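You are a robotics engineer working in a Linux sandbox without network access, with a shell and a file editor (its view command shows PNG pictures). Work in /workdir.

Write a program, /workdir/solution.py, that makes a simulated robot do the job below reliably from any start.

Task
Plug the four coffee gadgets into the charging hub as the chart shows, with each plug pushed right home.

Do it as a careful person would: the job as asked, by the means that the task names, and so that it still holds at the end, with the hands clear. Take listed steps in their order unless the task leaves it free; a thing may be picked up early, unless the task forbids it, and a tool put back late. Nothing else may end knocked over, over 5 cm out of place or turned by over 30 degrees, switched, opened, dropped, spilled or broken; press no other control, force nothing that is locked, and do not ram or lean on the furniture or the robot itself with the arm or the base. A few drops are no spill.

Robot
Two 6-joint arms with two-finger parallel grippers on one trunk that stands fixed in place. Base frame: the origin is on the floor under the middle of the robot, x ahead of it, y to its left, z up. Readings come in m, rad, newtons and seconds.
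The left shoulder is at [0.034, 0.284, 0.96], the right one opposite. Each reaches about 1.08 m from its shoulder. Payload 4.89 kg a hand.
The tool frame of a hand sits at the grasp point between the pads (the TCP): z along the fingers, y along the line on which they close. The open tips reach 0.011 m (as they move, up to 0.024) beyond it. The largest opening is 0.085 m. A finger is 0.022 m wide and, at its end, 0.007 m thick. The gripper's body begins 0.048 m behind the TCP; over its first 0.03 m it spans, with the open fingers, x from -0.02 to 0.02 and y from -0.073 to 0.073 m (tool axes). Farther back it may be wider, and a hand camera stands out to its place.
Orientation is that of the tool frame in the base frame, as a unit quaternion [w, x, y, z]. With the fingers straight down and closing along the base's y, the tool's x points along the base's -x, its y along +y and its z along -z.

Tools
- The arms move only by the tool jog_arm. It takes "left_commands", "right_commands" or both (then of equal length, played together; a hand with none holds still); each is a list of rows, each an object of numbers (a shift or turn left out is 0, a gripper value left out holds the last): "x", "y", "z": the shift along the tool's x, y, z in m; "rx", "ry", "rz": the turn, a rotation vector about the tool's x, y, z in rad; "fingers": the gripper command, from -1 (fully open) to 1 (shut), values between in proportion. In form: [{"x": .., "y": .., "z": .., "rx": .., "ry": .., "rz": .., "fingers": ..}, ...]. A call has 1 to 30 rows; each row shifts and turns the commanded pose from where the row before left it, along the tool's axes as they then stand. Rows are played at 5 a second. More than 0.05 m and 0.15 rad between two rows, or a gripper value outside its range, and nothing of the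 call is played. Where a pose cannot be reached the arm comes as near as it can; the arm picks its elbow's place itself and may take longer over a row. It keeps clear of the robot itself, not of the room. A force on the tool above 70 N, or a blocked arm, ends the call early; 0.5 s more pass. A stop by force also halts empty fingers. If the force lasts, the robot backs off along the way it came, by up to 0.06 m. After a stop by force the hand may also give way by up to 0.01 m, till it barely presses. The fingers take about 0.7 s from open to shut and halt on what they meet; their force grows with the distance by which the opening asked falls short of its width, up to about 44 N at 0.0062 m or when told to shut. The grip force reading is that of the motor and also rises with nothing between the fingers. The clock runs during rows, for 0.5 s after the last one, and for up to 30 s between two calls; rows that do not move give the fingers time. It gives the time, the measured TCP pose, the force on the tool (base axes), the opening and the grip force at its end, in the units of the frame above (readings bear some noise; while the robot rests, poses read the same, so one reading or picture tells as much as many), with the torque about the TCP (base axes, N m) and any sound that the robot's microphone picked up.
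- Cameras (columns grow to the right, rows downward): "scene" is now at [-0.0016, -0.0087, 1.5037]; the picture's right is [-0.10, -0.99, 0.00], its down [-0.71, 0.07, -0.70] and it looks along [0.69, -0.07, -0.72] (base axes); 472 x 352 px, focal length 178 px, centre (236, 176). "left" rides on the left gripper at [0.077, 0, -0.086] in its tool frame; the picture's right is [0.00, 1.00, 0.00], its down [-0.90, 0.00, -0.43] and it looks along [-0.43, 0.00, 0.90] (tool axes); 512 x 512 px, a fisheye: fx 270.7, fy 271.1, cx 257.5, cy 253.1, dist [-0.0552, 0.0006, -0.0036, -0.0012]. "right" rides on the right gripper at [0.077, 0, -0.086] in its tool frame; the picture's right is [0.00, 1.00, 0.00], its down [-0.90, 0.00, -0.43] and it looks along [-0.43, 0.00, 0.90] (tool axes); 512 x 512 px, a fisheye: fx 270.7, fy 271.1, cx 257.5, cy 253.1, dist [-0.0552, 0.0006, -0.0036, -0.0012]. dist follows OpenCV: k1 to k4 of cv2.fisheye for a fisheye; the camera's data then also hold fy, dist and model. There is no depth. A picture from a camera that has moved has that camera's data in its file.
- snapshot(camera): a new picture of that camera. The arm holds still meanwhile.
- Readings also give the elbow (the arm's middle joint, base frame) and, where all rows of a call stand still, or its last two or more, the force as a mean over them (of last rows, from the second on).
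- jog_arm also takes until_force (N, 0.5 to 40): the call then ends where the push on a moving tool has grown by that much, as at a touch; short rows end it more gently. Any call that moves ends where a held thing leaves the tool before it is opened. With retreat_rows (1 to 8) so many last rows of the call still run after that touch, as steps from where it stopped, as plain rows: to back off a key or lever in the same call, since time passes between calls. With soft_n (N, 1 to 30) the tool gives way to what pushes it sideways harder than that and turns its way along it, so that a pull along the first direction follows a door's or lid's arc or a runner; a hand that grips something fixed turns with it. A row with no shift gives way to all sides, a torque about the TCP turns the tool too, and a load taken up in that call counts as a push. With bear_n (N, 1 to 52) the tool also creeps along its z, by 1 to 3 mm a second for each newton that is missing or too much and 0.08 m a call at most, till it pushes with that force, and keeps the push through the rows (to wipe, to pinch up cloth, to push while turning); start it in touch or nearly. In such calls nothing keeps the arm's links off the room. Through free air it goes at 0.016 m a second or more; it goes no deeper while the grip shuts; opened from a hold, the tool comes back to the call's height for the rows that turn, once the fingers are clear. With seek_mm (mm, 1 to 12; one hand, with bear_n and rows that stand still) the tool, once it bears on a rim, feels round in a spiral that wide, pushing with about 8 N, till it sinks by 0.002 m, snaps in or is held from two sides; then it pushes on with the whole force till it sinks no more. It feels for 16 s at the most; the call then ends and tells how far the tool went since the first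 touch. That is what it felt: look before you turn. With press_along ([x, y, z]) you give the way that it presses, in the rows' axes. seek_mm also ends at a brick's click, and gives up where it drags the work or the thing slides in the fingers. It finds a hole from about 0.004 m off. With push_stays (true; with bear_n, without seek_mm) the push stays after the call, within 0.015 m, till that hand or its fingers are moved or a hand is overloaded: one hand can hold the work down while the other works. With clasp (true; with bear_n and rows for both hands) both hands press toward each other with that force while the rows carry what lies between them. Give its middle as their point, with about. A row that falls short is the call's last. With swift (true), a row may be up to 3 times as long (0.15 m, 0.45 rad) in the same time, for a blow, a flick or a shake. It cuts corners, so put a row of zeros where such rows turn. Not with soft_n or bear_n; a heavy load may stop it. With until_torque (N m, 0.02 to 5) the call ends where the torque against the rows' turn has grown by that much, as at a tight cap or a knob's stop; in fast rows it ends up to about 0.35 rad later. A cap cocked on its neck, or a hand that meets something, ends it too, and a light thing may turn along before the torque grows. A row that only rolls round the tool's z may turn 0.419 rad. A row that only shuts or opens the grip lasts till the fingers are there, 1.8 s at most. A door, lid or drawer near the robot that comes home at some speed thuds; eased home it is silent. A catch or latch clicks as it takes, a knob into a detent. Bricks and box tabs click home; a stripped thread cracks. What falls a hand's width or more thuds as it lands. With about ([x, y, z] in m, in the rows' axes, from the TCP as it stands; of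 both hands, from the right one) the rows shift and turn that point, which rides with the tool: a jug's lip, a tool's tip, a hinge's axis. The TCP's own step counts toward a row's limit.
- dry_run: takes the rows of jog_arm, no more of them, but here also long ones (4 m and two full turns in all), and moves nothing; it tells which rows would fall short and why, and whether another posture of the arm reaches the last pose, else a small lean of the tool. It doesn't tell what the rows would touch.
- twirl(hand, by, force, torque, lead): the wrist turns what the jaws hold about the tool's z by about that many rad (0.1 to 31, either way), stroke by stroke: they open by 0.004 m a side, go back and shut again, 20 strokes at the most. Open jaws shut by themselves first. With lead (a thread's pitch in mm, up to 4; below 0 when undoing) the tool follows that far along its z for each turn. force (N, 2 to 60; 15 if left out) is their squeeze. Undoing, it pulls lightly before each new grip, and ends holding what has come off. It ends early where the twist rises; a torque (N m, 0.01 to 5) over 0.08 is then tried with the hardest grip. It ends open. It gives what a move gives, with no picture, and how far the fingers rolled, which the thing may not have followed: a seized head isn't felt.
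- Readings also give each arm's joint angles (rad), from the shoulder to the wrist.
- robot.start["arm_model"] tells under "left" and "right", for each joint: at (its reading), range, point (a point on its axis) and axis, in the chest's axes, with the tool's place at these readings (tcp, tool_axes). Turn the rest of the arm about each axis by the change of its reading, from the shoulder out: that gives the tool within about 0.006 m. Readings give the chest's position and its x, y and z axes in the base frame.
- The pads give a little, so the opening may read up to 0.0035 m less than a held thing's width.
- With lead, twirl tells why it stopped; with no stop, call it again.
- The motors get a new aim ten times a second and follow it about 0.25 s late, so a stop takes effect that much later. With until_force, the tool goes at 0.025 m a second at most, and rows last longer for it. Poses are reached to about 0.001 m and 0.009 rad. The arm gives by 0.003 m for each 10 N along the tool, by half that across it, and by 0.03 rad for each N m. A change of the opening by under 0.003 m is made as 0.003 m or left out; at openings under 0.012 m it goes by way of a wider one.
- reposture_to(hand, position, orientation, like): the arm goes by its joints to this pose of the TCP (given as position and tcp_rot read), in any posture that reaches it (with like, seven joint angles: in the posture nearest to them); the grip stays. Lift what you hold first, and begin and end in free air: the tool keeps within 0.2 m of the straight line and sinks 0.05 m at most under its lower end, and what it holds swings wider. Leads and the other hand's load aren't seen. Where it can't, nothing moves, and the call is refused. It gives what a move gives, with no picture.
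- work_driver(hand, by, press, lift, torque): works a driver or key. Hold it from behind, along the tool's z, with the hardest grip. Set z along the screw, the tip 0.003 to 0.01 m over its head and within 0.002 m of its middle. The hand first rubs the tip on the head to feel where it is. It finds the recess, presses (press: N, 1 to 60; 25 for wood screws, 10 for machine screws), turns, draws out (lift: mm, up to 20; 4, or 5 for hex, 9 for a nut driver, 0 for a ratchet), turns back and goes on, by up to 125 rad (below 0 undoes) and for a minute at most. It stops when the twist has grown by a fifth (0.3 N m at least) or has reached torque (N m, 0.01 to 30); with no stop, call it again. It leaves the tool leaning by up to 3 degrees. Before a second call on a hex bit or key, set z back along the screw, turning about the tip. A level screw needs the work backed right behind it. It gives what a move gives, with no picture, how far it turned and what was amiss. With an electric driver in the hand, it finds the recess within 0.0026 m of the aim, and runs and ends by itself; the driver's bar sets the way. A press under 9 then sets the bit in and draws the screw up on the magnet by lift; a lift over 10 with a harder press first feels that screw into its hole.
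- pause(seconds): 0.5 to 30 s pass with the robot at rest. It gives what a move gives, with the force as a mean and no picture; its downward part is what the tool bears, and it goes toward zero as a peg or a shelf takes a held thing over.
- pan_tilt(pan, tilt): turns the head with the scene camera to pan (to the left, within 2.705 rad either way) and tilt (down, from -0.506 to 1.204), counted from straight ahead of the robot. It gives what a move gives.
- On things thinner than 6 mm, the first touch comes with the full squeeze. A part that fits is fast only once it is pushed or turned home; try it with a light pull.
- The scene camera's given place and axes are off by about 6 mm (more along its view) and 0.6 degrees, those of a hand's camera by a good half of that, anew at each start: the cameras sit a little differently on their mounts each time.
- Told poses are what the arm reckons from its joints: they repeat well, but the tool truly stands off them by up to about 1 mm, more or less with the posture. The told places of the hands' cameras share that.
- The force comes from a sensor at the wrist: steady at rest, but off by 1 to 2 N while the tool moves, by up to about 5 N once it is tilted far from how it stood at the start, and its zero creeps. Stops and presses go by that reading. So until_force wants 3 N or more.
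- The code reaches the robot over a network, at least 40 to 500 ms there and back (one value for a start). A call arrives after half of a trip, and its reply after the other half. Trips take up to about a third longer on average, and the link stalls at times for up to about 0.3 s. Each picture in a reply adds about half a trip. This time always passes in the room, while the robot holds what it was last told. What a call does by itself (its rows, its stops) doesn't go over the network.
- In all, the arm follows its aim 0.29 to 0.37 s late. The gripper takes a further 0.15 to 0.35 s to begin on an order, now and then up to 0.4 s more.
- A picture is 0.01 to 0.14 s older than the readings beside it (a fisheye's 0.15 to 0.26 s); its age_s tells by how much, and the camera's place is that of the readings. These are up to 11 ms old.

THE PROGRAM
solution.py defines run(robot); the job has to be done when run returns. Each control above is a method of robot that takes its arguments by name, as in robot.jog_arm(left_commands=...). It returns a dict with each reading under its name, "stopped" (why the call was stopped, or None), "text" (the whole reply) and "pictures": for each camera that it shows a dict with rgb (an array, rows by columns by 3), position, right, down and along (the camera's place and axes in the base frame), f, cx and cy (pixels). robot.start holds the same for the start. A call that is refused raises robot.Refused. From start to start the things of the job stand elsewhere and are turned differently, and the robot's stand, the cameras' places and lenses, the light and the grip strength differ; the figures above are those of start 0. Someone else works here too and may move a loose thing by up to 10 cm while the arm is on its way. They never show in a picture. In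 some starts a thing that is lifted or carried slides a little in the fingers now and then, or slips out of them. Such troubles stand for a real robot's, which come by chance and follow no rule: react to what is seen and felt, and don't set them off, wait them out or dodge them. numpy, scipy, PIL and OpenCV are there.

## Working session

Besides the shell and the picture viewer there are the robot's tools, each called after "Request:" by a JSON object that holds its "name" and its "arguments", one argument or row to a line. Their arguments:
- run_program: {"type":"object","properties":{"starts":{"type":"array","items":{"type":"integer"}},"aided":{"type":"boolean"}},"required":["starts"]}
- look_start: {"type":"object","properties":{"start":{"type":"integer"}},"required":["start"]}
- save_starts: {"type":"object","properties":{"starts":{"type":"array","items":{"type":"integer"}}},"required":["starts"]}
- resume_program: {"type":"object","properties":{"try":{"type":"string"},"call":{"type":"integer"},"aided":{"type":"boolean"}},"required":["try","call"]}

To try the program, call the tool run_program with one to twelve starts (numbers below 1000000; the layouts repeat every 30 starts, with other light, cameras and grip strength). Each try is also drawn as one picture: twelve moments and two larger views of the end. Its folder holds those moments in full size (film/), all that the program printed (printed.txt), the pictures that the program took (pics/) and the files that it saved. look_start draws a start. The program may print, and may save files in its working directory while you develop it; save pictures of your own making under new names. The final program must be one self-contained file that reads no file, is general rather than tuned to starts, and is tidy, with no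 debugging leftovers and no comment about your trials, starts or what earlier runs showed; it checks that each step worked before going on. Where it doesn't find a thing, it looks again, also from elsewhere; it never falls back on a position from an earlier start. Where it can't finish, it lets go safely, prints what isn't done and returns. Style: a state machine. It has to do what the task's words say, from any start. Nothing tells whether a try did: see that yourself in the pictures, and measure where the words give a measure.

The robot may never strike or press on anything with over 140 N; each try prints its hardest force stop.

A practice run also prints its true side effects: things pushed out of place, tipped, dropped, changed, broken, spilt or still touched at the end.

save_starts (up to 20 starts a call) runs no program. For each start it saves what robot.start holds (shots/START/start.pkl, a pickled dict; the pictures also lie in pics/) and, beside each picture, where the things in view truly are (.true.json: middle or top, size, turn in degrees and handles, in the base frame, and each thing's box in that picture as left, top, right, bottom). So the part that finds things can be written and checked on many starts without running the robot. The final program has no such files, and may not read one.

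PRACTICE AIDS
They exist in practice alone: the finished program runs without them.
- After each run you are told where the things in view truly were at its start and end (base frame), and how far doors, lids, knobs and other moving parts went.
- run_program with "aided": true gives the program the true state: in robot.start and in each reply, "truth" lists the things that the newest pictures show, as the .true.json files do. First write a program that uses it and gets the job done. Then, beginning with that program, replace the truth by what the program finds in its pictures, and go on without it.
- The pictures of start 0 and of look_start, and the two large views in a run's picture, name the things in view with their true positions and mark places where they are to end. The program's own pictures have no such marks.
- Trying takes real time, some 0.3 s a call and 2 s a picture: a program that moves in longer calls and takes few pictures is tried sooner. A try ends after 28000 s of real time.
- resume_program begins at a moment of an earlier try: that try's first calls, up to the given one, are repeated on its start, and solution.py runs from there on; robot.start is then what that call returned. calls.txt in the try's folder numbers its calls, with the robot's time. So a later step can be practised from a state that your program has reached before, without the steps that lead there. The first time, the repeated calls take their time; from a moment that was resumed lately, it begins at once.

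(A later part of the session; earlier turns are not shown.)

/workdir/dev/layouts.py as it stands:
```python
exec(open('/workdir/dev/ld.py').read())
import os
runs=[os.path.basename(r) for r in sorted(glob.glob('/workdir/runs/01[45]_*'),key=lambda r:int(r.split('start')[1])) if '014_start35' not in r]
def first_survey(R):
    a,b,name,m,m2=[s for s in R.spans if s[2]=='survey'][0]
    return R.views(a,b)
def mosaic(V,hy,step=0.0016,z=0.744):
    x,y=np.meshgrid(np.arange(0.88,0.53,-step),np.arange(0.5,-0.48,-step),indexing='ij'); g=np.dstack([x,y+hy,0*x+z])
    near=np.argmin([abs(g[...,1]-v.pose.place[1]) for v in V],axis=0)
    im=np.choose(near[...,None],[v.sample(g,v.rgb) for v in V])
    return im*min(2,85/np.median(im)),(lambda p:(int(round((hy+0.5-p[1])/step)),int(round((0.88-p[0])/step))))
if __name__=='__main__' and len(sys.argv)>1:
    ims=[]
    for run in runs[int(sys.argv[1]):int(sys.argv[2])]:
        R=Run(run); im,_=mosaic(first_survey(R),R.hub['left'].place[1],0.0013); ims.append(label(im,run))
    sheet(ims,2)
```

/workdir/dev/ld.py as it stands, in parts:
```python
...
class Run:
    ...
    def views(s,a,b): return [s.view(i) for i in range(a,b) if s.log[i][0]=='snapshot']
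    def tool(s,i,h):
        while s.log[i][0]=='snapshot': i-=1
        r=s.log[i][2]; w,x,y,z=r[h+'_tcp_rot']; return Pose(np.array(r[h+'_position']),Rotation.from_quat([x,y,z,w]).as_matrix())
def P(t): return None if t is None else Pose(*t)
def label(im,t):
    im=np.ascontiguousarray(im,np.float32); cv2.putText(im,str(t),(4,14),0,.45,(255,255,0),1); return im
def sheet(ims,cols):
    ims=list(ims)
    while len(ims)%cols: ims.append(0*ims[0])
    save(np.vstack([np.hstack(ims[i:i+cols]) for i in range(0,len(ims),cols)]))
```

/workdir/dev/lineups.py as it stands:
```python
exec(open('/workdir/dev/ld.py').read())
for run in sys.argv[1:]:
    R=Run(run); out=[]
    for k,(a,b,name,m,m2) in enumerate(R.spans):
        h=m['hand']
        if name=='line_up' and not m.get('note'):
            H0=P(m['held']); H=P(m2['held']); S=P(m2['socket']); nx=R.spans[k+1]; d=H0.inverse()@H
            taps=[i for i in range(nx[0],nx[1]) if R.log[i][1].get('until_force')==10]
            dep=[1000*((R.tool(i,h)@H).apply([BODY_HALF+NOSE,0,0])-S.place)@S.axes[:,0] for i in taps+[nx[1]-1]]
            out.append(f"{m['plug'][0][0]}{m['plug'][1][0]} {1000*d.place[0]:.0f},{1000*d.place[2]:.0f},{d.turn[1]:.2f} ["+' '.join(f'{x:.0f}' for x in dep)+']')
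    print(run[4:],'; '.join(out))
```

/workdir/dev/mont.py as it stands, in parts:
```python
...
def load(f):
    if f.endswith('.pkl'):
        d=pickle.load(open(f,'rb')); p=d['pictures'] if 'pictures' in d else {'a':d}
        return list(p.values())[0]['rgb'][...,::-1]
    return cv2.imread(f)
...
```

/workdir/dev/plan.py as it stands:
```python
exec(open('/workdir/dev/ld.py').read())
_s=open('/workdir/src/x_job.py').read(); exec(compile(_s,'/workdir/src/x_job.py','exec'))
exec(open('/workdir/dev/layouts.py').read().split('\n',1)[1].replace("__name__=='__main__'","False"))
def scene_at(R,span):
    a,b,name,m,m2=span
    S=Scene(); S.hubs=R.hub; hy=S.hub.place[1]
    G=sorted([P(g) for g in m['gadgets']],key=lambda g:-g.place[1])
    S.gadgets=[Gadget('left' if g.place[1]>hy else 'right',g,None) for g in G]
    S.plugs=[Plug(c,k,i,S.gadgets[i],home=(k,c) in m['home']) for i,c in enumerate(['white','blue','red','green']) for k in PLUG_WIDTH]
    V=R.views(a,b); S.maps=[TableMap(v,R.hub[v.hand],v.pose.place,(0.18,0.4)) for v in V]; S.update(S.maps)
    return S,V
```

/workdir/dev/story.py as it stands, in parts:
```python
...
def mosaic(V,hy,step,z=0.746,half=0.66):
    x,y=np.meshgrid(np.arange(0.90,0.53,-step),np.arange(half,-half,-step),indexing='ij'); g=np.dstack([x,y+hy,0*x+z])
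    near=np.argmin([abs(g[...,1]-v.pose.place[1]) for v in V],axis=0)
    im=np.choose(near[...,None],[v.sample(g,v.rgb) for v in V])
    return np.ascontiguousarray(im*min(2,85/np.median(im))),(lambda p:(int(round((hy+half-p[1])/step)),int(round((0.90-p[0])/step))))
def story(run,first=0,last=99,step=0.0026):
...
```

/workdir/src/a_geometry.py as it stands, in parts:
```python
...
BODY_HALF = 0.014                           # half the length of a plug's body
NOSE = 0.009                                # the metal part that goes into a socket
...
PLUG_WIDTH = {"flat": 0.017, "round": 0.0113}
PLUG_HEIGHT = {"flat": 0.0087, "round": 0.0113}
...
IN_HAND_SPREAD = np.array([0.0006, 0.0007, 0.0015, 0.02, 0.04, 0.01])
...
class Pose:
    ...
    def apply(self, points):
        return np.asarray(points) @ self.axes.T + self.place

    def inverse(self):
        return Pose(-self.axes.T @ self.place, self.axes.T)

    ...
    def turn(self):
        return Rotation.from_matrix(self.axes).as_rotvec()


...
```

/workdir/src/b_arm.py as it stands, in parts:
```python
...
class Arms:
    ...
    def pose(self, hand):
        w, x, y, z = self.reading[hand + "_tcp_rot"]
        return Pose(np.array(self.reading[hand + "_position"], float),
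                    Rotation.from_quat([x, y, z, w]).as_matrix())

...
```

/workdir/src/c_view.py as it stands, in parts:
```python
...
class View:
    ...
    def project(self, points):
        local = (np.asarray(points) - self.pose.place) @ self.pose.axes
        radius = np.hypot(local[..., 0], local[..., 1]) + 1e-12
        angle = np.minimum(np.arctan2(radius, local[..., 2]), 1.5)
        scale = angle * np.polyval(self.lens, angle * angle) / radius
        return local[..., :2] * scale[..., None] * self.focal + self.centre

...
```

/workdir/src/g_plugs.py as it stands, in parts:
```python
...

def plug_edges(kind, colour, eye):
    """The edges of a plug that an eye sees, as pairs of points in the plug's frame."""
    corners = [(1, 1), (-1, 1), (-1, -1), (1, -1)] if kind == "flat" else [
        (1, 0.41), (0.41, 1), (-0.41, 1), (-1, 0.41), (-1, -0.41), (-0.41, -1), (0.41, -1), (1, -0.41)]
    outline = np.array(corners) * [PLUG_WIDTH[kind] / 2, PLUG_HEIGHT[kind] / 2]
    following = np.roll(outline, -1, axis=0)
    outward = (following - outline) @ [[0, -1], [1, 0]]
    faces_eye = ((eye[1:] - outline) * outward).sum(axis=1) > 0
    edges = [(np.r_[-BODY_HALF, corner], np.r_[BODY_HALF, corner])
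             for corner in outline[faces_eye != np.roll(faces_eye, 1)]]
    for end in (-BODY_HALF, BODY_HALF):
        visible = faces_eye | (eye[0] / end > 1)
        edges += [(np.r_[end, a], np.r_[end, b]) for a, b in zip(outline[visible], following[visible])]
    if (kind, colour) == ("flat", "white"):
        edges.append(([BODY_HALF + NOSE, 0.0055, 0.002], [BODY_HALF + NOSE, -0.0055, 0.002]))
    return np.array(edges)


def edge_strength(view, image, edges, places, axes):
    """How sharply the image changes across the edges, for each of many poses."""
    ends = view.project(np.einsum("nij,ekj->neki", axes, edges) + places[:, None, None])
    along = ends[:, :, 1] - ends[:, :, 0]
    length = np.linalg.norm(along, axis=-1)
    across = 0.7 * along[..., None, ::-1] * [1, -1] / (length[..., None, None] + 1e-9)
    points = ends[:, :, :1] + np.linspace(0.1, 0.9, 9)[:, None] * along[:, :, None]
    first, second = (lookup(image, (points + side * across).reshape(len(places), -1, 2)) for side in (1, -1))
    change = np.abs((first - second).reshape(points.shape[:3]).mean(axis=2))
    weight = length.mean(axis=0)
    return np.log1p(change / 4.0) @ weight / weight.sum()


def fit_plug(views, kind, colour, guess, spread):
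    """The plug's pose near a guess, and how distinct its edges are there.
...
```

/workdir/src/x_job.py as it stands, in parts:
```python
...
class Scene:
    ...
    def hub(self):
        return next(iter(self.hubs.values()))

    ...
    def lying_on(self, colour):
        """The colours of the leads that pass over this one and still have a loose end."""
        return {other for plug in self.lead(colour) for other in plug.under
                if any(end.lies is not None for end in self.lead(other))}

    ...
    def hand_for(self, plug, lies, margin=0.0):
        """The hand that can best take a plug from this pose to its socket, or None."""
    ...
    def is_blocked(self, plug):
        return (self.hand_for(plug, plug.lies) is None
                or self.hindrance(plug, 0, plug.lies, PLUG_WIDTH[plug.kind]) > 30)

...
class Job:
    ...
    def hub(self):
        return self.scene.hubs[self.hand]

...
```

View /workdir/tmp/m.png

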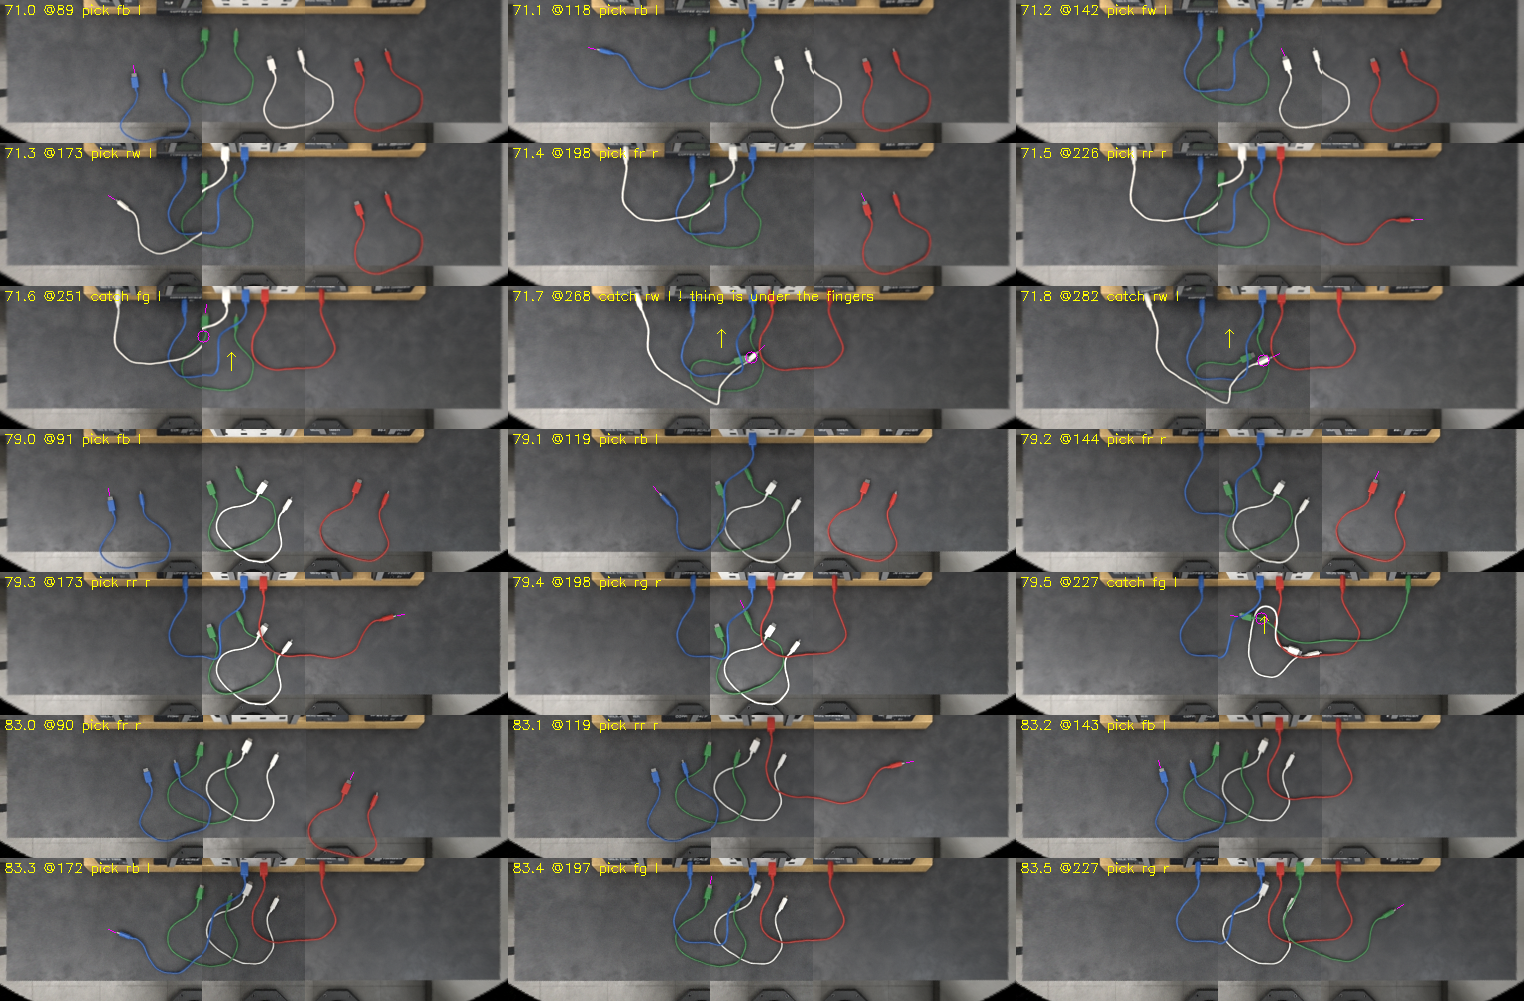

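```bash
cd /workdir && python dev/lineups.py $(cd runs; ls -d 016_* 017_* 018_*) 2>&1 | cut -c1-420; cat dev/push.py
```

```text
start0 rw 0,1,0.03 [5 10]; rg 0,-0,-0.01 [5 12]; fg 0,0,-0.02 [3 9]; fr 0,1,0.01 [4 10]; rr 0,-0,-0.00 [6 12]
start10 rw 0,0,-0.02 [5 11]; rg 0,1,-0.02 [6 18]; fg 0,-0,-0.02 [6 11]; fw -0,0,-0.03 [5 10]; rb 0,-1,-0.02 [5 11]; fb 0,-0,0.01 [5 10]; fr 0,0,0.01 [4 10]; rr 0,0,0.01 [5 17]
start14 rw 0,1,0.01 [5 11]; rg 0,-0,-0.03 [4 10]; fg 0,-1,-0.02 [4 9]; fw -0,-0,-0.06 [4 9]; rb -0,-0,-0.04 [5 11]; fb 0,0,0.03 [4 9]; fr 0,0,0.03 [4 10]; rr -0,-1,-0.02 [6 16]
start16 rw 0,1,-0.01 [4 9]; rg 0,0,-0.01 [5 12]; fg 0,-0,-0.04 [4 9]; fw 1,2,0.01 [4 10]; rb 0,-0,0.00 [5 11]; fb 0,-0,-0.02 [4 9]; fr 0,-0,-0.01 [4 9]; rr -0,-0,-0.01 [5 10]
start2 rg 0,1,-0.02 [6 11]; rw 0,1,0.01 [5 10]; fw 0,1,0.02 [3 9]; fg 0,0,-0.02 [5 10]; rb 0,1,0.02 [4 9]; fb 0,0,0.00 [5 10]; fr 0,-0,-0.01 [6 10]; rr -0,-2,-0.02 [6 18]
start20 rw -0,-0,-0.04 [5 11]; rg 0,1,-0.06 [5 11]; fw 0,-1,-0.04 [4 10]; fg 0,0,-0.01 [2 2 -2 -1 3 -1 -1 1 2 3 -1 -1]; rb 0,-1,-0.05 [5 11]; fb 0,0,0.00 [4 9]; rr 0,-1,0.01 [6 11]; fr 0,0,-0.02 [2 2 1 0 2 -2 -2 -0 -1 2 -1 -1]; fr 0,-0,-0.01 [4 10]
start24 rw -0,-0,-0.01 [5 11]; rg 0,1,-0.00 [5 11]; fg 0,-1,-0.03 [4 9]; fb 0,1,0.00 [4 9]; fb 0,1,0.06 [4 9]; fb 0,0,0.03 [5 10]; rb 0,-0,0.00 [4 10]; fr 0,1,0.04 [5 10]; rr -0,-1,-0.05 [-284]
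start9 rw 0,0,0.03 [6 17]; rg -0,-1,-0.01 [8 22]; fg 0,0,-0.02 [4 9]; fw -0,-2,-0.04 [1 1 2 1 2 1 1 1 2 1 1 1]; rb -0,-1,0.00 [5 11]; fb 0,-1,-0.02 [4 9]; fr 0,1,0.00 [5 10]; rr -0,-0,-0.03 [6 15]
start0 fb 0,-0,0.01 [5 10]; rb 0,-0,-0.01 [5 13]; fw 0,1,0.03 [5 10]; rw -0,-0,0.01 [4 9]; fr 0,1,-0.00 [5 11]; rr -0,-1,-0.02 [6 12]; fg 0,-0,-0.01 [5 11]; rg 0,-1,-0.01 [6 12]
start18 fb 0,-0,0.00 [4 9]; rb 0,-0,0.01 [5 11]; fw 0,-1,-0.05 [5 10]; rw 0,1,-0.00 [4 11]; fr 0,-0,-0.01 [4 10]; rr 0,-1,-0.01 [6 18]; rg 0,-0,-0.00 [6 19]; fg 0,1,0.02 [0 5 10]
start20 fb -0,0,-0.02 [3 9]; rb 0,-0,-0.02 [5 10]; fw 0,-0,-0.02 [4 9]; rw -0,-0,-0.07 [6 11]; fr 0,0,-0.04 [4 9]; rr -0,-1,-0.02 [4 9]; rg 0,-0,-0.01 [6 17]; fg 0,-1,-0.03 [5 11]
start21 fb 0,-0,-0.01 [3 3 2 9]; rb 0,-1,-0.03 [6 11]; fw 0,0,-0.03 [4 10]; rw -0,-0,-0.04 [3 8]; fr 0,1,0.02 [5 10]; rr 0,-1,-0.00 [5 10]; rg -0,-1,-0.03 [5 10]; fg -0,-2,-0.03 [6 12]
start24 fg 0,-0,-0.05 [3 9]; rg -0,-1,0.02 [7 14]; fw 0,1,-0.04 [5 10]; rw 0,1,0.02 [5 10]; fb -0,-0,-0.02 [5 10]; rb 0,0,-0.02 [4 10]; fr 0,0,0.01 [4 10]; rr 0,-1,-0.01 [6 12]
start9 fw 0,-0,-0.03 [5 10]; rw -0,0,-0.00 [5 11]; fr 0,1,-0.02 [5 10]; rr 0,1,0.01 [5 13]; fg 0,1,-0.04 [3 9]; rg 0,0,-0.00 [5 12]; fb 0,-0,-0.01 [6 11]; rb -0,-1,0.02 [6 11]
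start61 fw 1,4,0.06 [3 9 9 9 9 9 9 9 9 9 9 18]; fw 1,-0,-0.02 [6 11]; rw 0,1,0.01 [4 9]; fr 0,0,-0.02 [1 4 8]; rr 0,-0,-0.01 [6 11]; fg 0,1,-0.01 [3 9]; rg 0,0,-0.02 [5 10]; fb 0,0,-0.01 [3 8]; rb 0,1,-0.02 [5 10]
start63 fw 0,-1,-0.02 [1 1 1 1 1 1 10 10 10 9 9 17]; fw 0,0,-0.06 [5 10]; rw 0,0,0.01 [5 11]; fr 0,0,-0.04 [3 8]; rr 0,0,0.00 [6 12]; fg 0,1,-0.02 [4 9]; rg 0,0,-0.03 [6 12]; fb 0,0,-0.02 [4 9]; rb -0,-0,-0.06 [6 12]
start64 fr 0,-0,0.00 [4 8]; rr 0,-0,-0.02 [4 9]; fg 0,1,-0.02 [5 10]; rg -0,-1,-0.02 [6 11]; fb -0,-1,-0.06 [4 9]; rb 0,-1,-0.04 [4 9]; fw 0,-0,-0.00 [5 9]; rw 0,0,-0.02 [6 11]
start65 fw 0,-0,-0.04 [5 10]; rw 0,0,-0.00 [5 10]; fr 0,-0,-0.00 [5 10]; rr 0,1,0.00 [4 9]; fg 0,0,-0.02 [5 9]; rg 0,1,-0.02 [8 26]; fb 0,-0,-0.01 [4 8]; rb 0,-1,0.01 [6 11]
start66 fr 0,-0,-0.04 [3 9]; rr 0,-0,0.00 [6 11]; fg -0,-1,-0.07 [4 9]; rg 0,-0,-0.02 [6 11]; fw 0,0,-0.02 [4 9]; rw 0,1,-0.02 [5 10]; fb 0,-0,0.00 [4 9]; rb 0,0,-0.03 [4 9]
start68 fg 0,-0,0.00 [4 9]; rg -0,-1,-0.02 [7 14]; fr 0,0,0.01 [4 9]; rr 0,-0,-0.00 [5 10]; fb 0,-0,-0.00 [4 9]; rb -0,1,-0.08 [7 13]; fw -0,-0,-0.00 [3 9]; rw 0,0,0.02 [5 10]
start71 fb 0,-0,-0.01 [4 9]; rb -0,-0,-0.03 [6 12]; fw 0,0,-0.10 [2 16]; rw -0,-0,0.00 [5 10]; fr 0,0,0.03 [5 9]; rr 0,0,-0.00 [6 11]; fg 0,-0,-0.00 [4 9]; rg 0,1,0.01 [6 11]
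start72 fw -0,-1,-0.08 [5 10]; rw -0,-0,0.01 [6 11]; fr 0,-0,-0.02 [2 9]; rr 0,0,-0.00 [6 11]; fg 0,-0,-0.02 [4 10]; rg 0,1,-0.01 [4 9]; fb -0,-1,-0.00 [6 11]; rb -0,-1,-0.07 [6 11]
start73 fr 0,1,-0.01 [4 9]; rr 0,0,-0.02 [4 9]; fg 0,1,0.02 [3 9]; rg 0,2,-0.01 [4 9]; fb 0,-1,-0.02 [5 9]; rb 0,-0,-0.02 [6 11]; fw 0,0,-0.05 [4 10]; rw 0,1,-0.00 [5 10]
start79 fb 0,-1,-0.03 [3 10]; rb -0,-1,-0.04 [5 10]; fr 0,0,-0.01 [3 8]; rr 0,0,-0.02 [5 10]; rg 0,0,0.03 [6 12]
start83 fr 0,1,0.03 [2 8]; rr 0,0,-0.02 [6 11]; fb 0,1,0.04 [4 9]; rb 0,0,0.00 [5 9]; fg 0,0,-0.01 [5 10]; rg 0,0,-0.01 [6 11]; fb 0,2,0.02 [6 9 9 10 10 10 10 10 10 10 10 17]; fb 0,2,0.03 [8 9 9 10 10 9 10 10 10 10 10 17]; fw 0,-0,-0.03 [4 9]; rw 0,1,0.02 [5 10]
start87 fb 0,-1,-0.02 [3 9]; rb 0,0,-0.01 [4 9]; fw 0,-0,-0.03 [4 9]; rw 0,1,0.00 [4 9]; fr 0,1,-0.04 [4 10]; rr 0,-0,0.01 [4 10]; fg 0,-0,-0.05 [4 10]; rg -0,-0,-0.03 [5 10]; fb 0,-1,0.00 [4 16]; fb 0,0,-0.01 [4 9]
exec(open('/workdir/dev/ld.py').read())
R=Run(sys.argv[1])
for k,(a,b,name,m,m2) in enumerate(R.spans):
    if name=='push_home' and m['plug'][0][0]+m['plug'][1][0] in sys.argv[2:]:
        h=m['hand']; H=P(m['held']); S=P(m['socket']); print(m['plug'],h,S.place*1000,S.heading)
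        for i in range(a,b):
            n,kw,r=R.log[i]; print('  ',i+1,kw.get('until_force'),1000*S.inverse().apply((R.tool(i,h)@H).apply([BODY_HALF+NOSE,0,0])),r[h+'_ft_force'],r[h+'_width'],(r['stopped'] or '')[:90],r.get('heard'))
```

View /workdir/start0/pics/000_scene.png

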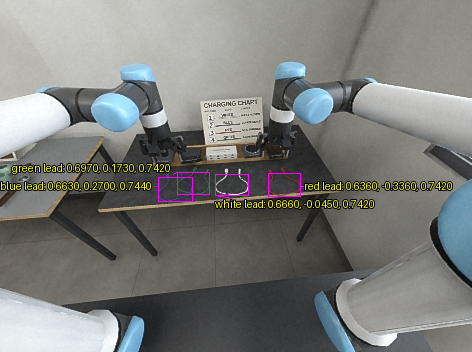

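```bash
cd /workdir && cat > dev/pushes.py <<'EOF'
exec(open('/workdir/dev/ld.py').read())
import os
for run in sorted(os.path.basename(r) for p in sys.argv[1:] for r in glob.glob(f'/workdir/runs/{p}*')):
    R=Run(run)
    for k,(a,b,name,m,m2) in enumerate(R.spans):
        if name!='push_home': continue
        h=m['hand']; H=P(m['held']); S=P(m['socket']); out=[]
        for i in range(a,b):
            n,kw,r=R.log[i]
            if kw.get('until_force'):
                d=1000*S.inverse().apply((R.tool(i,h)@H).apply([BODY_HALF+NOSE,0,0]))[0]
                out.append(f"{kw['until_force']}:{d:.1f}{'*' if 'snap' in str(r.get('heard')) else ''}{'' if r['stopped'] else 'f'}({r[h+'_ft_force'][0]:.0f})")
        if len(out)!=2 and m['plug'][0]=='flat' or len(out)>3: print(run,m['plug'][0][0]+m['plug'][1][0],' '.join(out[:16]))
EOF
python dev/pushes.py 016 017 018; python dev/push.py 018_start65 fw | head -8
```

```text
016_start20 fg 10:2.2(2) 10:1.7(-0) 10:-2.0(0) 10:-1.2(-1) 10:2.9(-0) 10:-1.1(-1) 10:-1.2(-1) 10:1.1(-2) 10:2.4(2) 10:3.0(-0) 10:-1.3(-1)
016_start20 fr 10:1.7(-0) 10:2.5(1) 10:0.8(-1) 10:0.5(-1) 10:2.4(0) 10:-1.5(0) 10:-1.7(-1) 10:-0.2(-0) 10:-0.7(-1) 10:2.1(3) 10:-1.2(-1)
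016_start9 fw 10:1.0(-2) 10:0.9(-2) 10:2.3(-2) 10:1.0(-1) 10:2.4(-1) 10:0.7(-1) 10:0.6(-2) 10:1.1(-2) 10:2.2(-2) 10:0.9(-2) 10:1.2(-1)
017_start18 fg 10:0.1(1) 10:4.9(1) 22:9.8*(-1)
017_start21 fb 10:3.3(-0) 22:3.5(-2) 10:2.9(-1) 22:3.0(-3) 10:1.7(-0) 22:5.4(0) 32:9.3*(-4)
018_start61 fw 10:3.2(-0) 22:3.2(-1) 32:18.2(-1) 10:8.5f(0) 22:16.1f(-4) 32:17.6(-2) 10:8.8f(1) 22:17.3f(-2) 32:18.1(-4) 10:8.6f(0) 22:16.4f(-3) 32:18.1(-5) 10:8.6f(-0) 22:17.7f(-0) 32:18.1(-5) 10:8.7f(0)
018_start61 fr 10:1.0(-1) 10:4.1(0) 22:8.5*f(-11)
018_start63 fw 10:1.2(-2) 10:1.2(-1) 22:1.2(-2) 10:1.2(-2) 10:1.2(-2) 10:1.2(-2) 10:1.4(-2) 22:1.4(-2) 32:16.6f(-27) 10:9.5f(-1) 22:16.9f(-4) 32:17.2(-6) 10:9.8f(-0) 22:17.0f(-4) 32:17.0(-6) 10:9.7f(-1)
018_start71 fw 10:1.5(-0) 22:5.0f(-18) 32:16.2*(-3)
018_start83 fb 10:6.4(-1) 22:6.5(-1) 32:16.4(-1) 10:8.9f(-1) 22:16.5f(-7) 32:16.5(-5) 10:9.5f(-0) 22:16.6f(-5) 32:16.6(-3) 10:9.7f(-1) 22:16.5f(-6) 32:16.5(-4) 10:9.5f(-1) 22:16.6f(-7) 32:16.6(-5) 10:9.8f(-0)
018_start83 fb 10:8.2f(-4) 22:8.2(-1) 32:16.5(-1) 10:9.3f(-0) 22:16.7f(-4) 32:16.7(-5) 10:9.3f(-1) 22:16.7f(-8) 32:16.7(-5) 10:9.8f(-1) 22:16.7f(-8) 32:16.8(-5) 10:10.1f(-1) 22:16.6f(-8) 32:16.7(-5) 10:9.0f(-0)
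018_start87 fb 10:3.6(0) 22:6.0f(-17) 32:16.4*(-4)
('flat', 'white') left [863.56 165.27 784.76] 0.002398820372492538
   112 None [-4.42  0.19  0.44] [-0.5, -0.7, -0.4] 0.0168  None
   113 10 [ 4.6  -0.29 -0.14] [-1.4, -0.4, 0.4] 0.0168 stopped in row 13 (left hand): the force on the tool changed by as much as was asked; the  None
   114 22 [ 9.61 -0.31 -0.48] [-16.7, 0.8, 2.0] 0.0168  snap
```

```bash
cd /workdir && cat > dev/inhand.py <<'EOF'
exec(open('/workdir/dev/ld.py').read())
import os
def cases(pats,kinds):
    for run in sorted(os.path.basename(r) for p in pats for r in glob.glob(f'/workdir/runs/{p}*')):
        R=Run(run)
        for k,(a,b,name,m,m2) in enumerate(R.spans):
            if name=='line_up' and m['plug'][0][0]+m['plug'][1][0] in kinds:
                V=R.views(a,b)
                if len(V)<2 or m.get('note'): continue
                nx=R.spans[k+1]; taps=sum(R.log[i][1].get('until_force')==10 for i in range(nx[0],nx[1]))
                yield dict(run=run,kind=m['plug'][0],colour=m['plug'][1],view=V[0],near=V[1],tool=R.tool(V[0].i,m['hand']),tool2=R.tool(V[1].i,m['hand']),H0=P(m['held']),H=P(m2['held']),taps=taps,ok=not nx[3].get('note'))
def crop(c,poses,z=4,half=45,key='view'):
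    v=c[key]; T=c['tool' if key=='view' else 'tool2']; u=v.project((T@c['H0']).place).round().astype(int)
    im=cv2.resize(v.rgb[u[1]-half:u[1]+half,u[0]-half:u[0]+half],None,fx=z,fy=z,interpolation=cv2.INTER_CUBIC)
    for H,col in poses:
        W=T@H
        for e in plug_edges(c['kind'],c['colour'],W.inverse().apply(v.pose.place)):
            p=((v.project(W.apply(e))-u+half+0.5)*z-0.5).round().astype(int); cv2.line(im,tuple(p[0]),tuple(p[1]),col,1)
    return im
if __name__=='__main__':
    C=list(cases(['016','017','018'],['fw'])); pickle.dump(C,open('/workdir/tmp/fw.pkl','wb'))
    C=sorted(C,key=lambda c:-c['taps'])[:6]
    sheet([label(crop(c,[],3),c['run']+' %d'%c['taps']) for c in C]+[crop(c,[(c['H0'],(0,255,0))],3) for c in C]+[crop(c,[(c['H'],(255,0,0))],3) for c in C],6)
EOF
python dev/inhand.py
```

```text
(no output)
```

View /workdir/tmp/m.png

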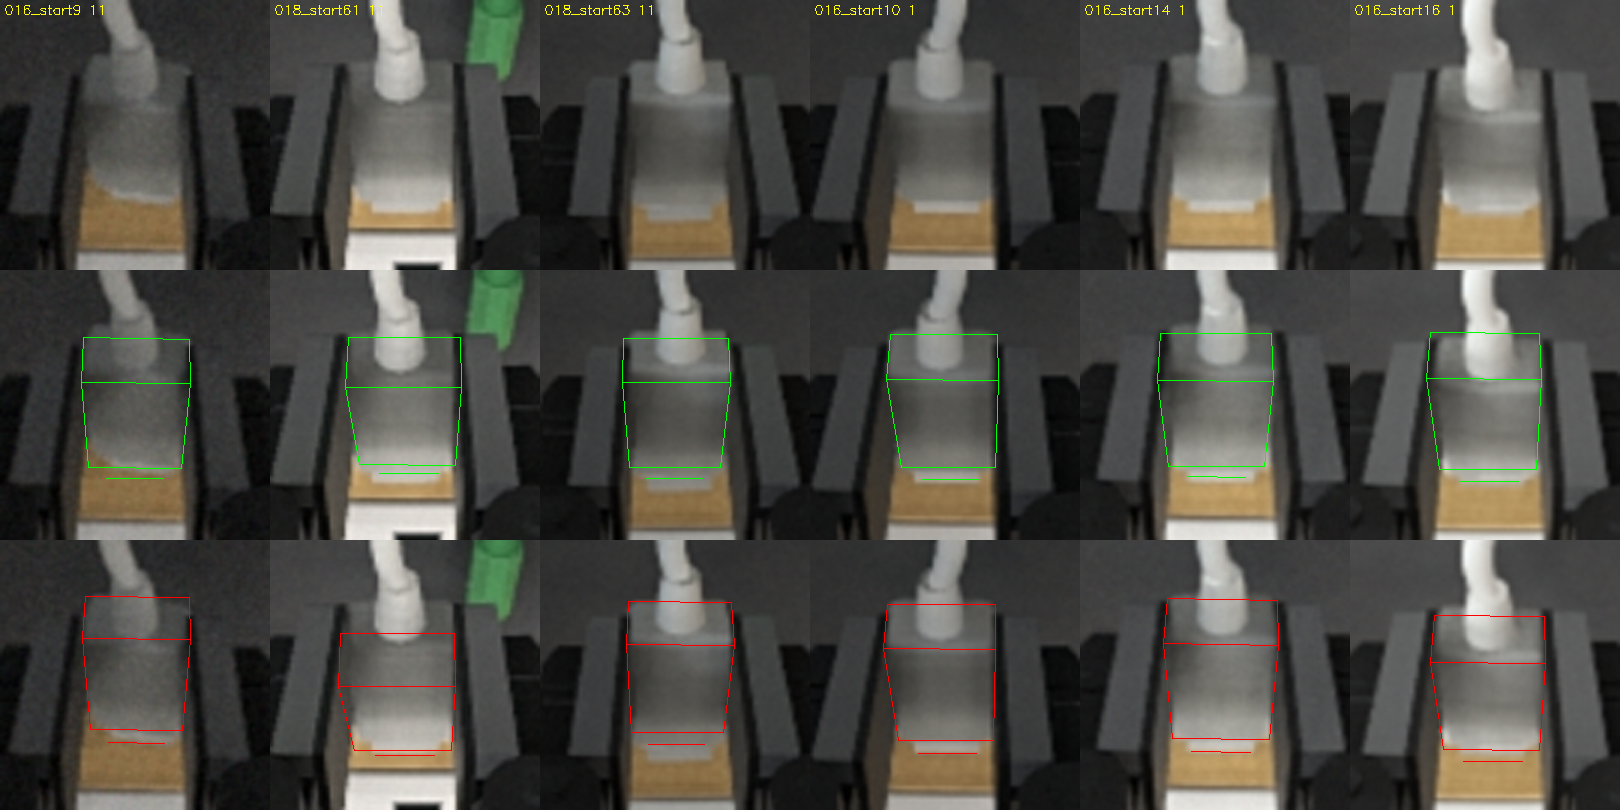

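```bash
cd /workdir && python - <<'EOF'
import re
p='src/g_plugs.py'; s=open(p).read()
old=s[s.index('def plug_edges('):s.index('def edge_strength(')]
new='''def plug_edges(kind, colour, eye):
    """The edges of a plug that an eye sees, as pairs of points in the plug's frame."""
    corners = [(1, 1), (-1, 1), (-1, -1), (1, -1)] if kind == "flat" else [
        (1, 0.41), (0.41, 1), (-0.41, 1), (-1, 0.41), (-1, -0.41), (-0.41, -1), (0.41, -1), (1, -0.41)]
    outline = np.array(corners) * [PLUG_WIDTH[kind] / 2, PLUG_HEIGHT[kind] / 2]
    following = np.roll(outline, -1, axis=0)
    outward = (following - outline) @ [[0, -1], [1, 0]]
    faces_eye = ((eye[1:] - outline) * outward).sum(axis=1) > 0
    edges = [(np.r_[-BODY_HALF, corner], np.r_[BODY_HALF, corner])
             for corner in outline[faces_eye != np.roll(faces_eye, 1)]]
    pale_nose = (kind, colour) == ("flat", "white")
    for end in (-BODY_HALF,) if pale_nose else (-BODY_HALF, BODY_HALF):
        visible = faces_eye | (eye[0] / end > 1)
        edges += [(np.r_[end, a], np.r_[end, b]) for a, b in zip(outline[visible], following[visible])]
    if pale_nose:
        edges += 2 * [([BODY_HALF + NOSE, 0.0055, 0.002], [BODY_HALF + NOSE, -0.0055, 0.002])]
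        edges += 2 * [(np.r_[BODY_HALF, corner], np.r_[BODY_HALF, corner * [0.7, 1.0]]) for corner in outline[:2]]
    return np.array(edges)


'''
open(p,'w').write(s.replace(old,new))
EOF
cat > dev/inhand2.py <<'EOF'
exec(open('/workdir/dev/inhand.py').read().split("if __name__")[0])
C=pickle.load(open('/workdir/tmp/fw.pkl','rb')); ims=[]
for c in sorted(C,key=lambda c:-c['taps']):
    W,st=fit_plug([c['view']],c['kind'],c['colour'],c['tool']@c['H0'],IN_HAND_SPREAD); H=c['tool'].inverse()@W
    tip=lambda A,B: 1000*A.inverse().apply(B.apply([0.023,0,0]))-[23,0,0]
    print(c['run'],c['taps'],'old',tip(c['H0'],c['H']),'new',tip(c['H0'],H),'pitch %.2f'%(c['H0'].inverse()@H).turn[1],'%.2f'%st)
    ims.append(label(crop(c,[(H,(255,0,0))],3,36),c['run'][2:]+' %d'%c['taps']))
sheet(ims,7)
EOF
python dev/inhand2.py
```

```text
016_start9 11 old [-0.08  0.26 -1.22] new [-0.03  0.11 -1.74] pitch -0.02 1.33
018_start61 11 old [ 0.51 -0.73  2.18] new [-0.18 -0.79  2.2 ] pitch -0.10 1.71
018_start63 11 old [ 0.11  0.49 -0.92] new [-0.18  0.51  2.71] pitch -0.11 1.55
016_start10 1 old [-0.06 -0.43  0.98] new [-0.09 -0.38  0.85] pitch -0.03 1.60
016_start14 1 old [-0.04  0.83  1.17] new [-0.18  0.88  1.18] pitch -0.05 1.64
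016_start16 1 old [0.74 0.71 1.66] new [0.35 0.69 0.46] pitch 0.03 1.61
016_start2 1 old [ 0.04 -0.06  0.95] new [ 0.32 -0.09  0.72] pitch -0.01 1.64
016_start20 1 old [ 0.06 -0.6   0.03] new [-0.04 -0.61  0.1 ] pitch -0.03 1.32
017_start0 1 old [ 0.4   0.35 -0.1 ] new [ 0.32  0.36 -0.39] pitch 0.04 1.74
017_start18 1 old [ 0.23 -0.37  0.16] new [ 0.2  -0.35 -0.12] pitch -0.04 1.51
017_start20 1 old [ 0.18 -0.74  0.12] new [ 0.13 -0.74 -0.1 ] pitch -0.01 1.40
017_start21 1 old [ 0.24 -0.75  1.1 ] new [ 0.33 -0.69  0.17] pitch -0.01 1.46
017_start24 1 old [ 0.05 -0.19  1.56] new [ 0.01 -0.16  1.97] pitch -0.05 1.69
017_start9 1 old [ 0.22 -0.27  0.48] new [ 0.05 -0.23  0.57] pitch -0.03 1.26
018_start61 1 old [ 0.58 -0.58  0.12] new [ 0.51 -0.55  0.89] pitch -0.04 1.91
018_start63 1 old [0.43 0.91 1.31] new [0.36 0.89 1.29] pitch -0.05 1.64
018_start64 1 old [0.14 0.45 0.03] new [ 0.08  0.42 -0.19] pitch 0.00 1.66
018_start65 1 old [ 0.02 -0.09  0.42] new [-0.01 -0.1  -0.2 ] pitch -0.02 1.50
018_start66 1 old [0.09 0.79 0.57] new [0.19 0.73 0.76] pitch -0.02 1.52
018_start68 1 old [-0.22 -0.62 -0.01] new [-0.14 -0.62 -0.68] pitch 0.01 1.43
018_start71 1 old [-0.06  0.1   2.29] new [ 0.08  0.05 -0.52] pitch -0.03 1.50
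018_start72 1 old [-0.23  0.05  0.74] new [-0.2   0.03  0.65] pitch -0.08 1.54
018_start73 1 old [ 0.34 -0.69  1.09] new [ 0.31 -0.73  0.45] pitch -0.03 1.51
018_start83 1 old [ 0.38 -0.45  0.58] new [ 0.28 -0.43  0.61] pitch 0.02 1.56
018_start87 1 old [ 0.27 -0.55  0.18] new [ 0.28 -0.55  0.12] pitch -0.03 1.54
```

View /workdir/tmp/m.png

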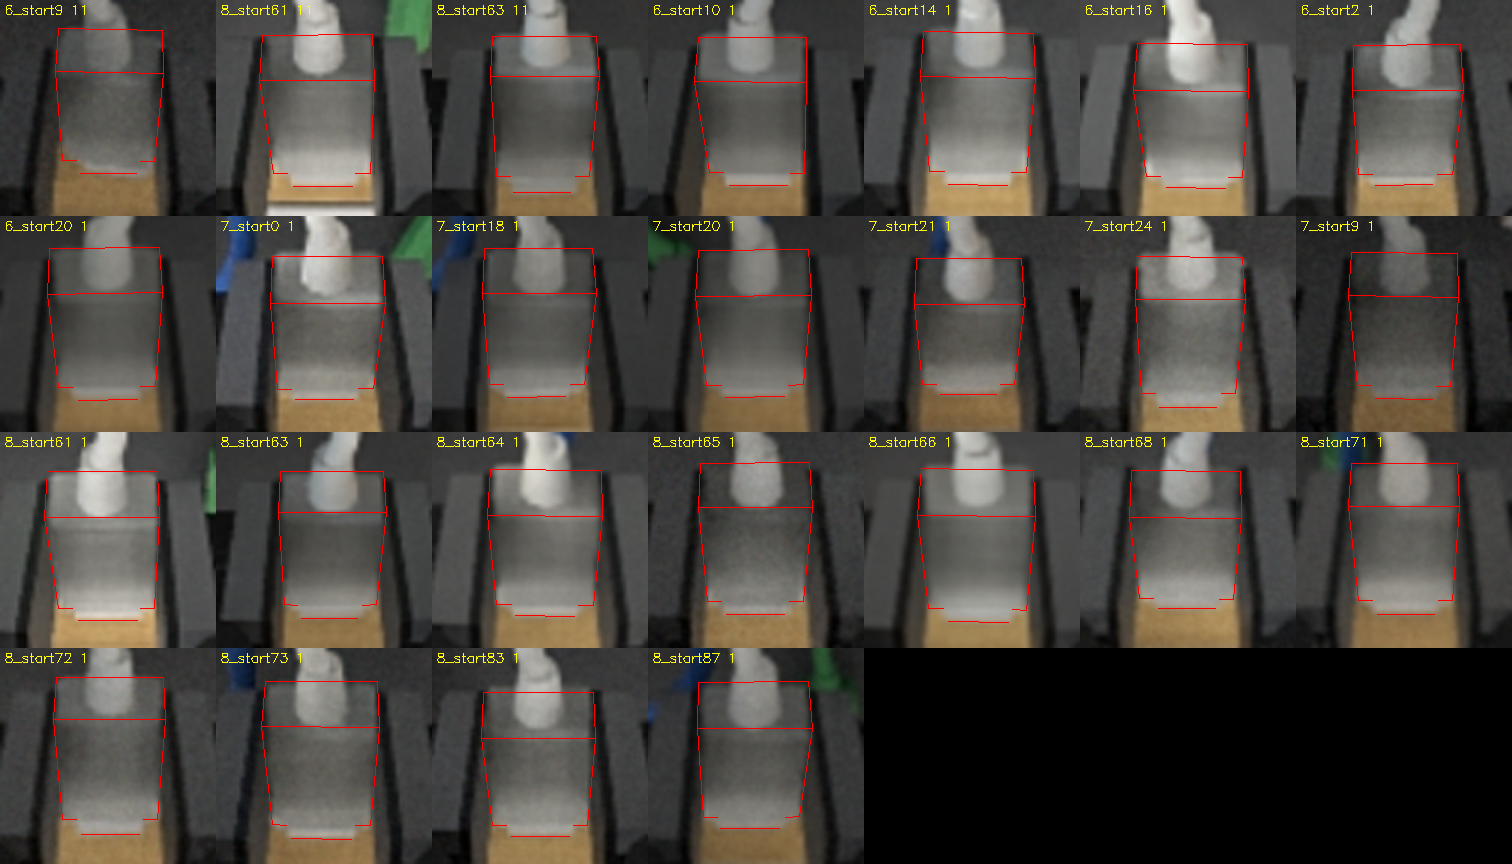

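```bash
cd /workdir && cat > dev/mklay.py <<'EOF'
exec(open('/workdir/dev/plan.py').read())
exec(open('/workdir/dev/story.py').read().split('\n',1)[1].split('def story')[0])
import os
from multiprocessing import Pool
src={}
for r in sorted(glob.glob('/workdir/runs/01[45678]_*')):
    r=os.path.basename(r)
    if r!='014_start35': src[int(r.split('start')[1])%30]=r
def one(lay):
    R=Run(src[lay]); S,V=scene_at(R,[s for s in R.spans if s[2]=='survey'][0])
    im,_=mosaic(V,S.hub.place[1],0.0026)
    pickle.dump((S.hubs,S.gadgets,S.plugs,S.litter,im),open(f'/workdir/tmp/lay{lay}.pkl','wb'))
    print(lay,src[lay],'hub %.2f'%S.hub.place[1],' '.join(f"{p.colour[0]} {S.hub.inverse().apply(p.lies.place)[0]:.2f},{S.hub.inverse().apply(p.lies.place)[1]:+.2f} {(S.hand_for(p,p.lies) or '-')[0]}{'!'*int(S.is_blocked(p))}<{''.join(c[0] for c in S.lying_on(p.colour))}" if p.lies is not None else p.colour+'?' for p in S.plugs if p.kind=='flat'))
    return label(im,f'{lay} hub {S.hub.place[1]:.2f}')
sheet([one(k) for k in range(30)],3)
EOF
nproc; time python dev/mklay.py
```

```text
2
0 017_start0 hub 0.00 w -0.08,-0.02 l< b -0.09,+0.33 l< r -0.12,-0.29 r< g -0.04,+0.17 l<b
1 018_start61 hub -0.00 w -0.10,+0.02 l< b -0.13,+0.31 l<g r -0.13,-0.25 r< g -0.07,+0.16 r<wb
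2 016_start2 hub 0.05 w -0.11,+0.03 l<g b -0.06,+0.29 l< r -0.05,-0.32 r< g -0.06,+0.08 r<
3 018_start63 hub 0.10 w -0.07,-0.06 l< b -0.19,+0.25 l!<g r -0.19,-0.30 r< g -0.10,+0.15 l<
4 018_start64 hub 0.05 w -0.09,+0.02 l< b -0.16,+0.34 l< r -0.20,-0.29 r< g -0.13,+0.17 r<w
5 018_start65 hub 0.10 w -0.14,-0.02 l< b -0.16,+0.37 l< r -0.10,-0.31 r< g -0.06,+0.20 l<
6 018_start66 hub 0.10 w -0.06,+0.02 l<g b -0.09,+0.32 l< r -0.14,-0.27 r< g -0.10,+0.19 l<
7 014_start37 hub -0.00 w -0.06,-0.04 l< b -0.11,+0.37 l< r -0.11,-0.19 r< g -0.10,+0.17 r<
8 018_start68 hub -0.00 w -0.07,-0.01 l<g b -0.16,+0.32 l< r -0.12,-0.22 r< g -0.13,+0.13 r<w
9 017_start9 hub 0.00 w -0.11,-0.06 l< b -0.07,+0.41 l<g r -0.05,-0.17 r<w g -0.06,+0.17 l<b
10 016_start10 hub -0.00 w -0.12,-0.10 l< b -0.08,+0.35 l< r -0.11,-0.29 r< g -0.09,+0.15 r<
11 018_start71 hub 0.00 w -0.13,-0.04 l< b -0.18,+0.31 l< r -0.14,-0.27 r< g -0.06,+0.13 r<
12 018_start72 hub 0.00 w -0.07,+0.03 l< b -0.09,+0.42 l<g r -0.15,-0.28 r< g -0.04,+0.20 l<b
13 018_start73 hub -0.00 w -0.06,-0.13 l< b -0.16,+0.29 l< r -0.05,-0.34 r<w g -0.11,+0.08 r<
14 016_start14 hub -0.05 w -0.08,-0.08 l<r b -0.09,+0.35 l<g r -0.10,-0.22 r< g -0.09,+0.09 r<
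15 014_start45 hub 0.05 w -0.10,-0.00 l< b -0.14,+0.32 l< r -0.09,-0.34 r< g -0.05,+0.20 l<b
16 016_start16 hub -0.10 w -0.09,-0.10 l< b -0.18,+0.30 l<g r -0.06,-0.30 r< g -0.05,+0.20 r<
17 015_start47 hub 0.05 w -0.09,-0.08 l< b -0.14,+0.32 l< r -0.13,-0.24 r< g -0.08,+0.13 r<w
18 017_start18 hub -0.00 w -0.09,-0.03 l< b -0.08,+0.29 l< r -0.17,-0.25 r< g -0.12,+0.13 r<w
19 018_start79 hub -0.00 w -0.12,-0.02 l!< b -0.16,+0.37 l< r -0.11,-0.27 r< g -0.12,+0.11 r<w
20 017_start20 hub -0.00 w -0.05,-0.02 l<r b -0.16,+0.32 l< r -0.04,-0.16 r< g -0.08,+0.13 r<w
21 017_start21 hub -0.00 w -0.11,-0.01 l< b -0.20,+0.25 l<g r -0.20,-0.26 r< g -0.13,+0.12 r<wb
22 015_start52 hub 0.00 w -0.12,-0.06 l< b -0.14,+0.37 l< r -0.19,-0.25 r< g -0.08,+0.16 r<
23 018_start83 hub 0.10 w -0.05,+0.02 l<g b -0.13,+0.28 l< r -0.15,-0.24 r< g -0.06,+0.14 l<b
24 017_start24 hub -0.00 w -0.07,-0.12 l< b -0.08,+0.28 l<g r -0.06,-0.30 r<w g -0.10,+0.09 r<b
25 015_start55 hub -0.10 w -0.08,-0.01 l<g b -0.11,+0.37 l< r -0.11,-0.23 r< g -0.08,+0.17 r<
26 015_start56 hub 0.10 w -0.07,-0.02 l<g b -0.09,+0.36 l< r -0.08,-0.28 r< g -0.14,+0.12 r<
27 018_start87 hub -0.05 w -0.08,-0.08 l<g b -0.14,+0.31 l< r -0.07,-0.31 r< g -0.04,+0.09 r<w
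28 015_start58 hub 0.00 w -0.14,-0.00 l!< b -0.11,+0.33 l< r -0.16,-0.26 r< g -0.05,+0.13 r<w
29 015_start59 hub 0.00 w -0.09,-0.07 l<r b -0.16,+0.38 l< r -0.09,-0.23 r< g -0.07,+0.14 r<
real	1m0.578s
user	0m58.982s
sys	0m1.326s
```

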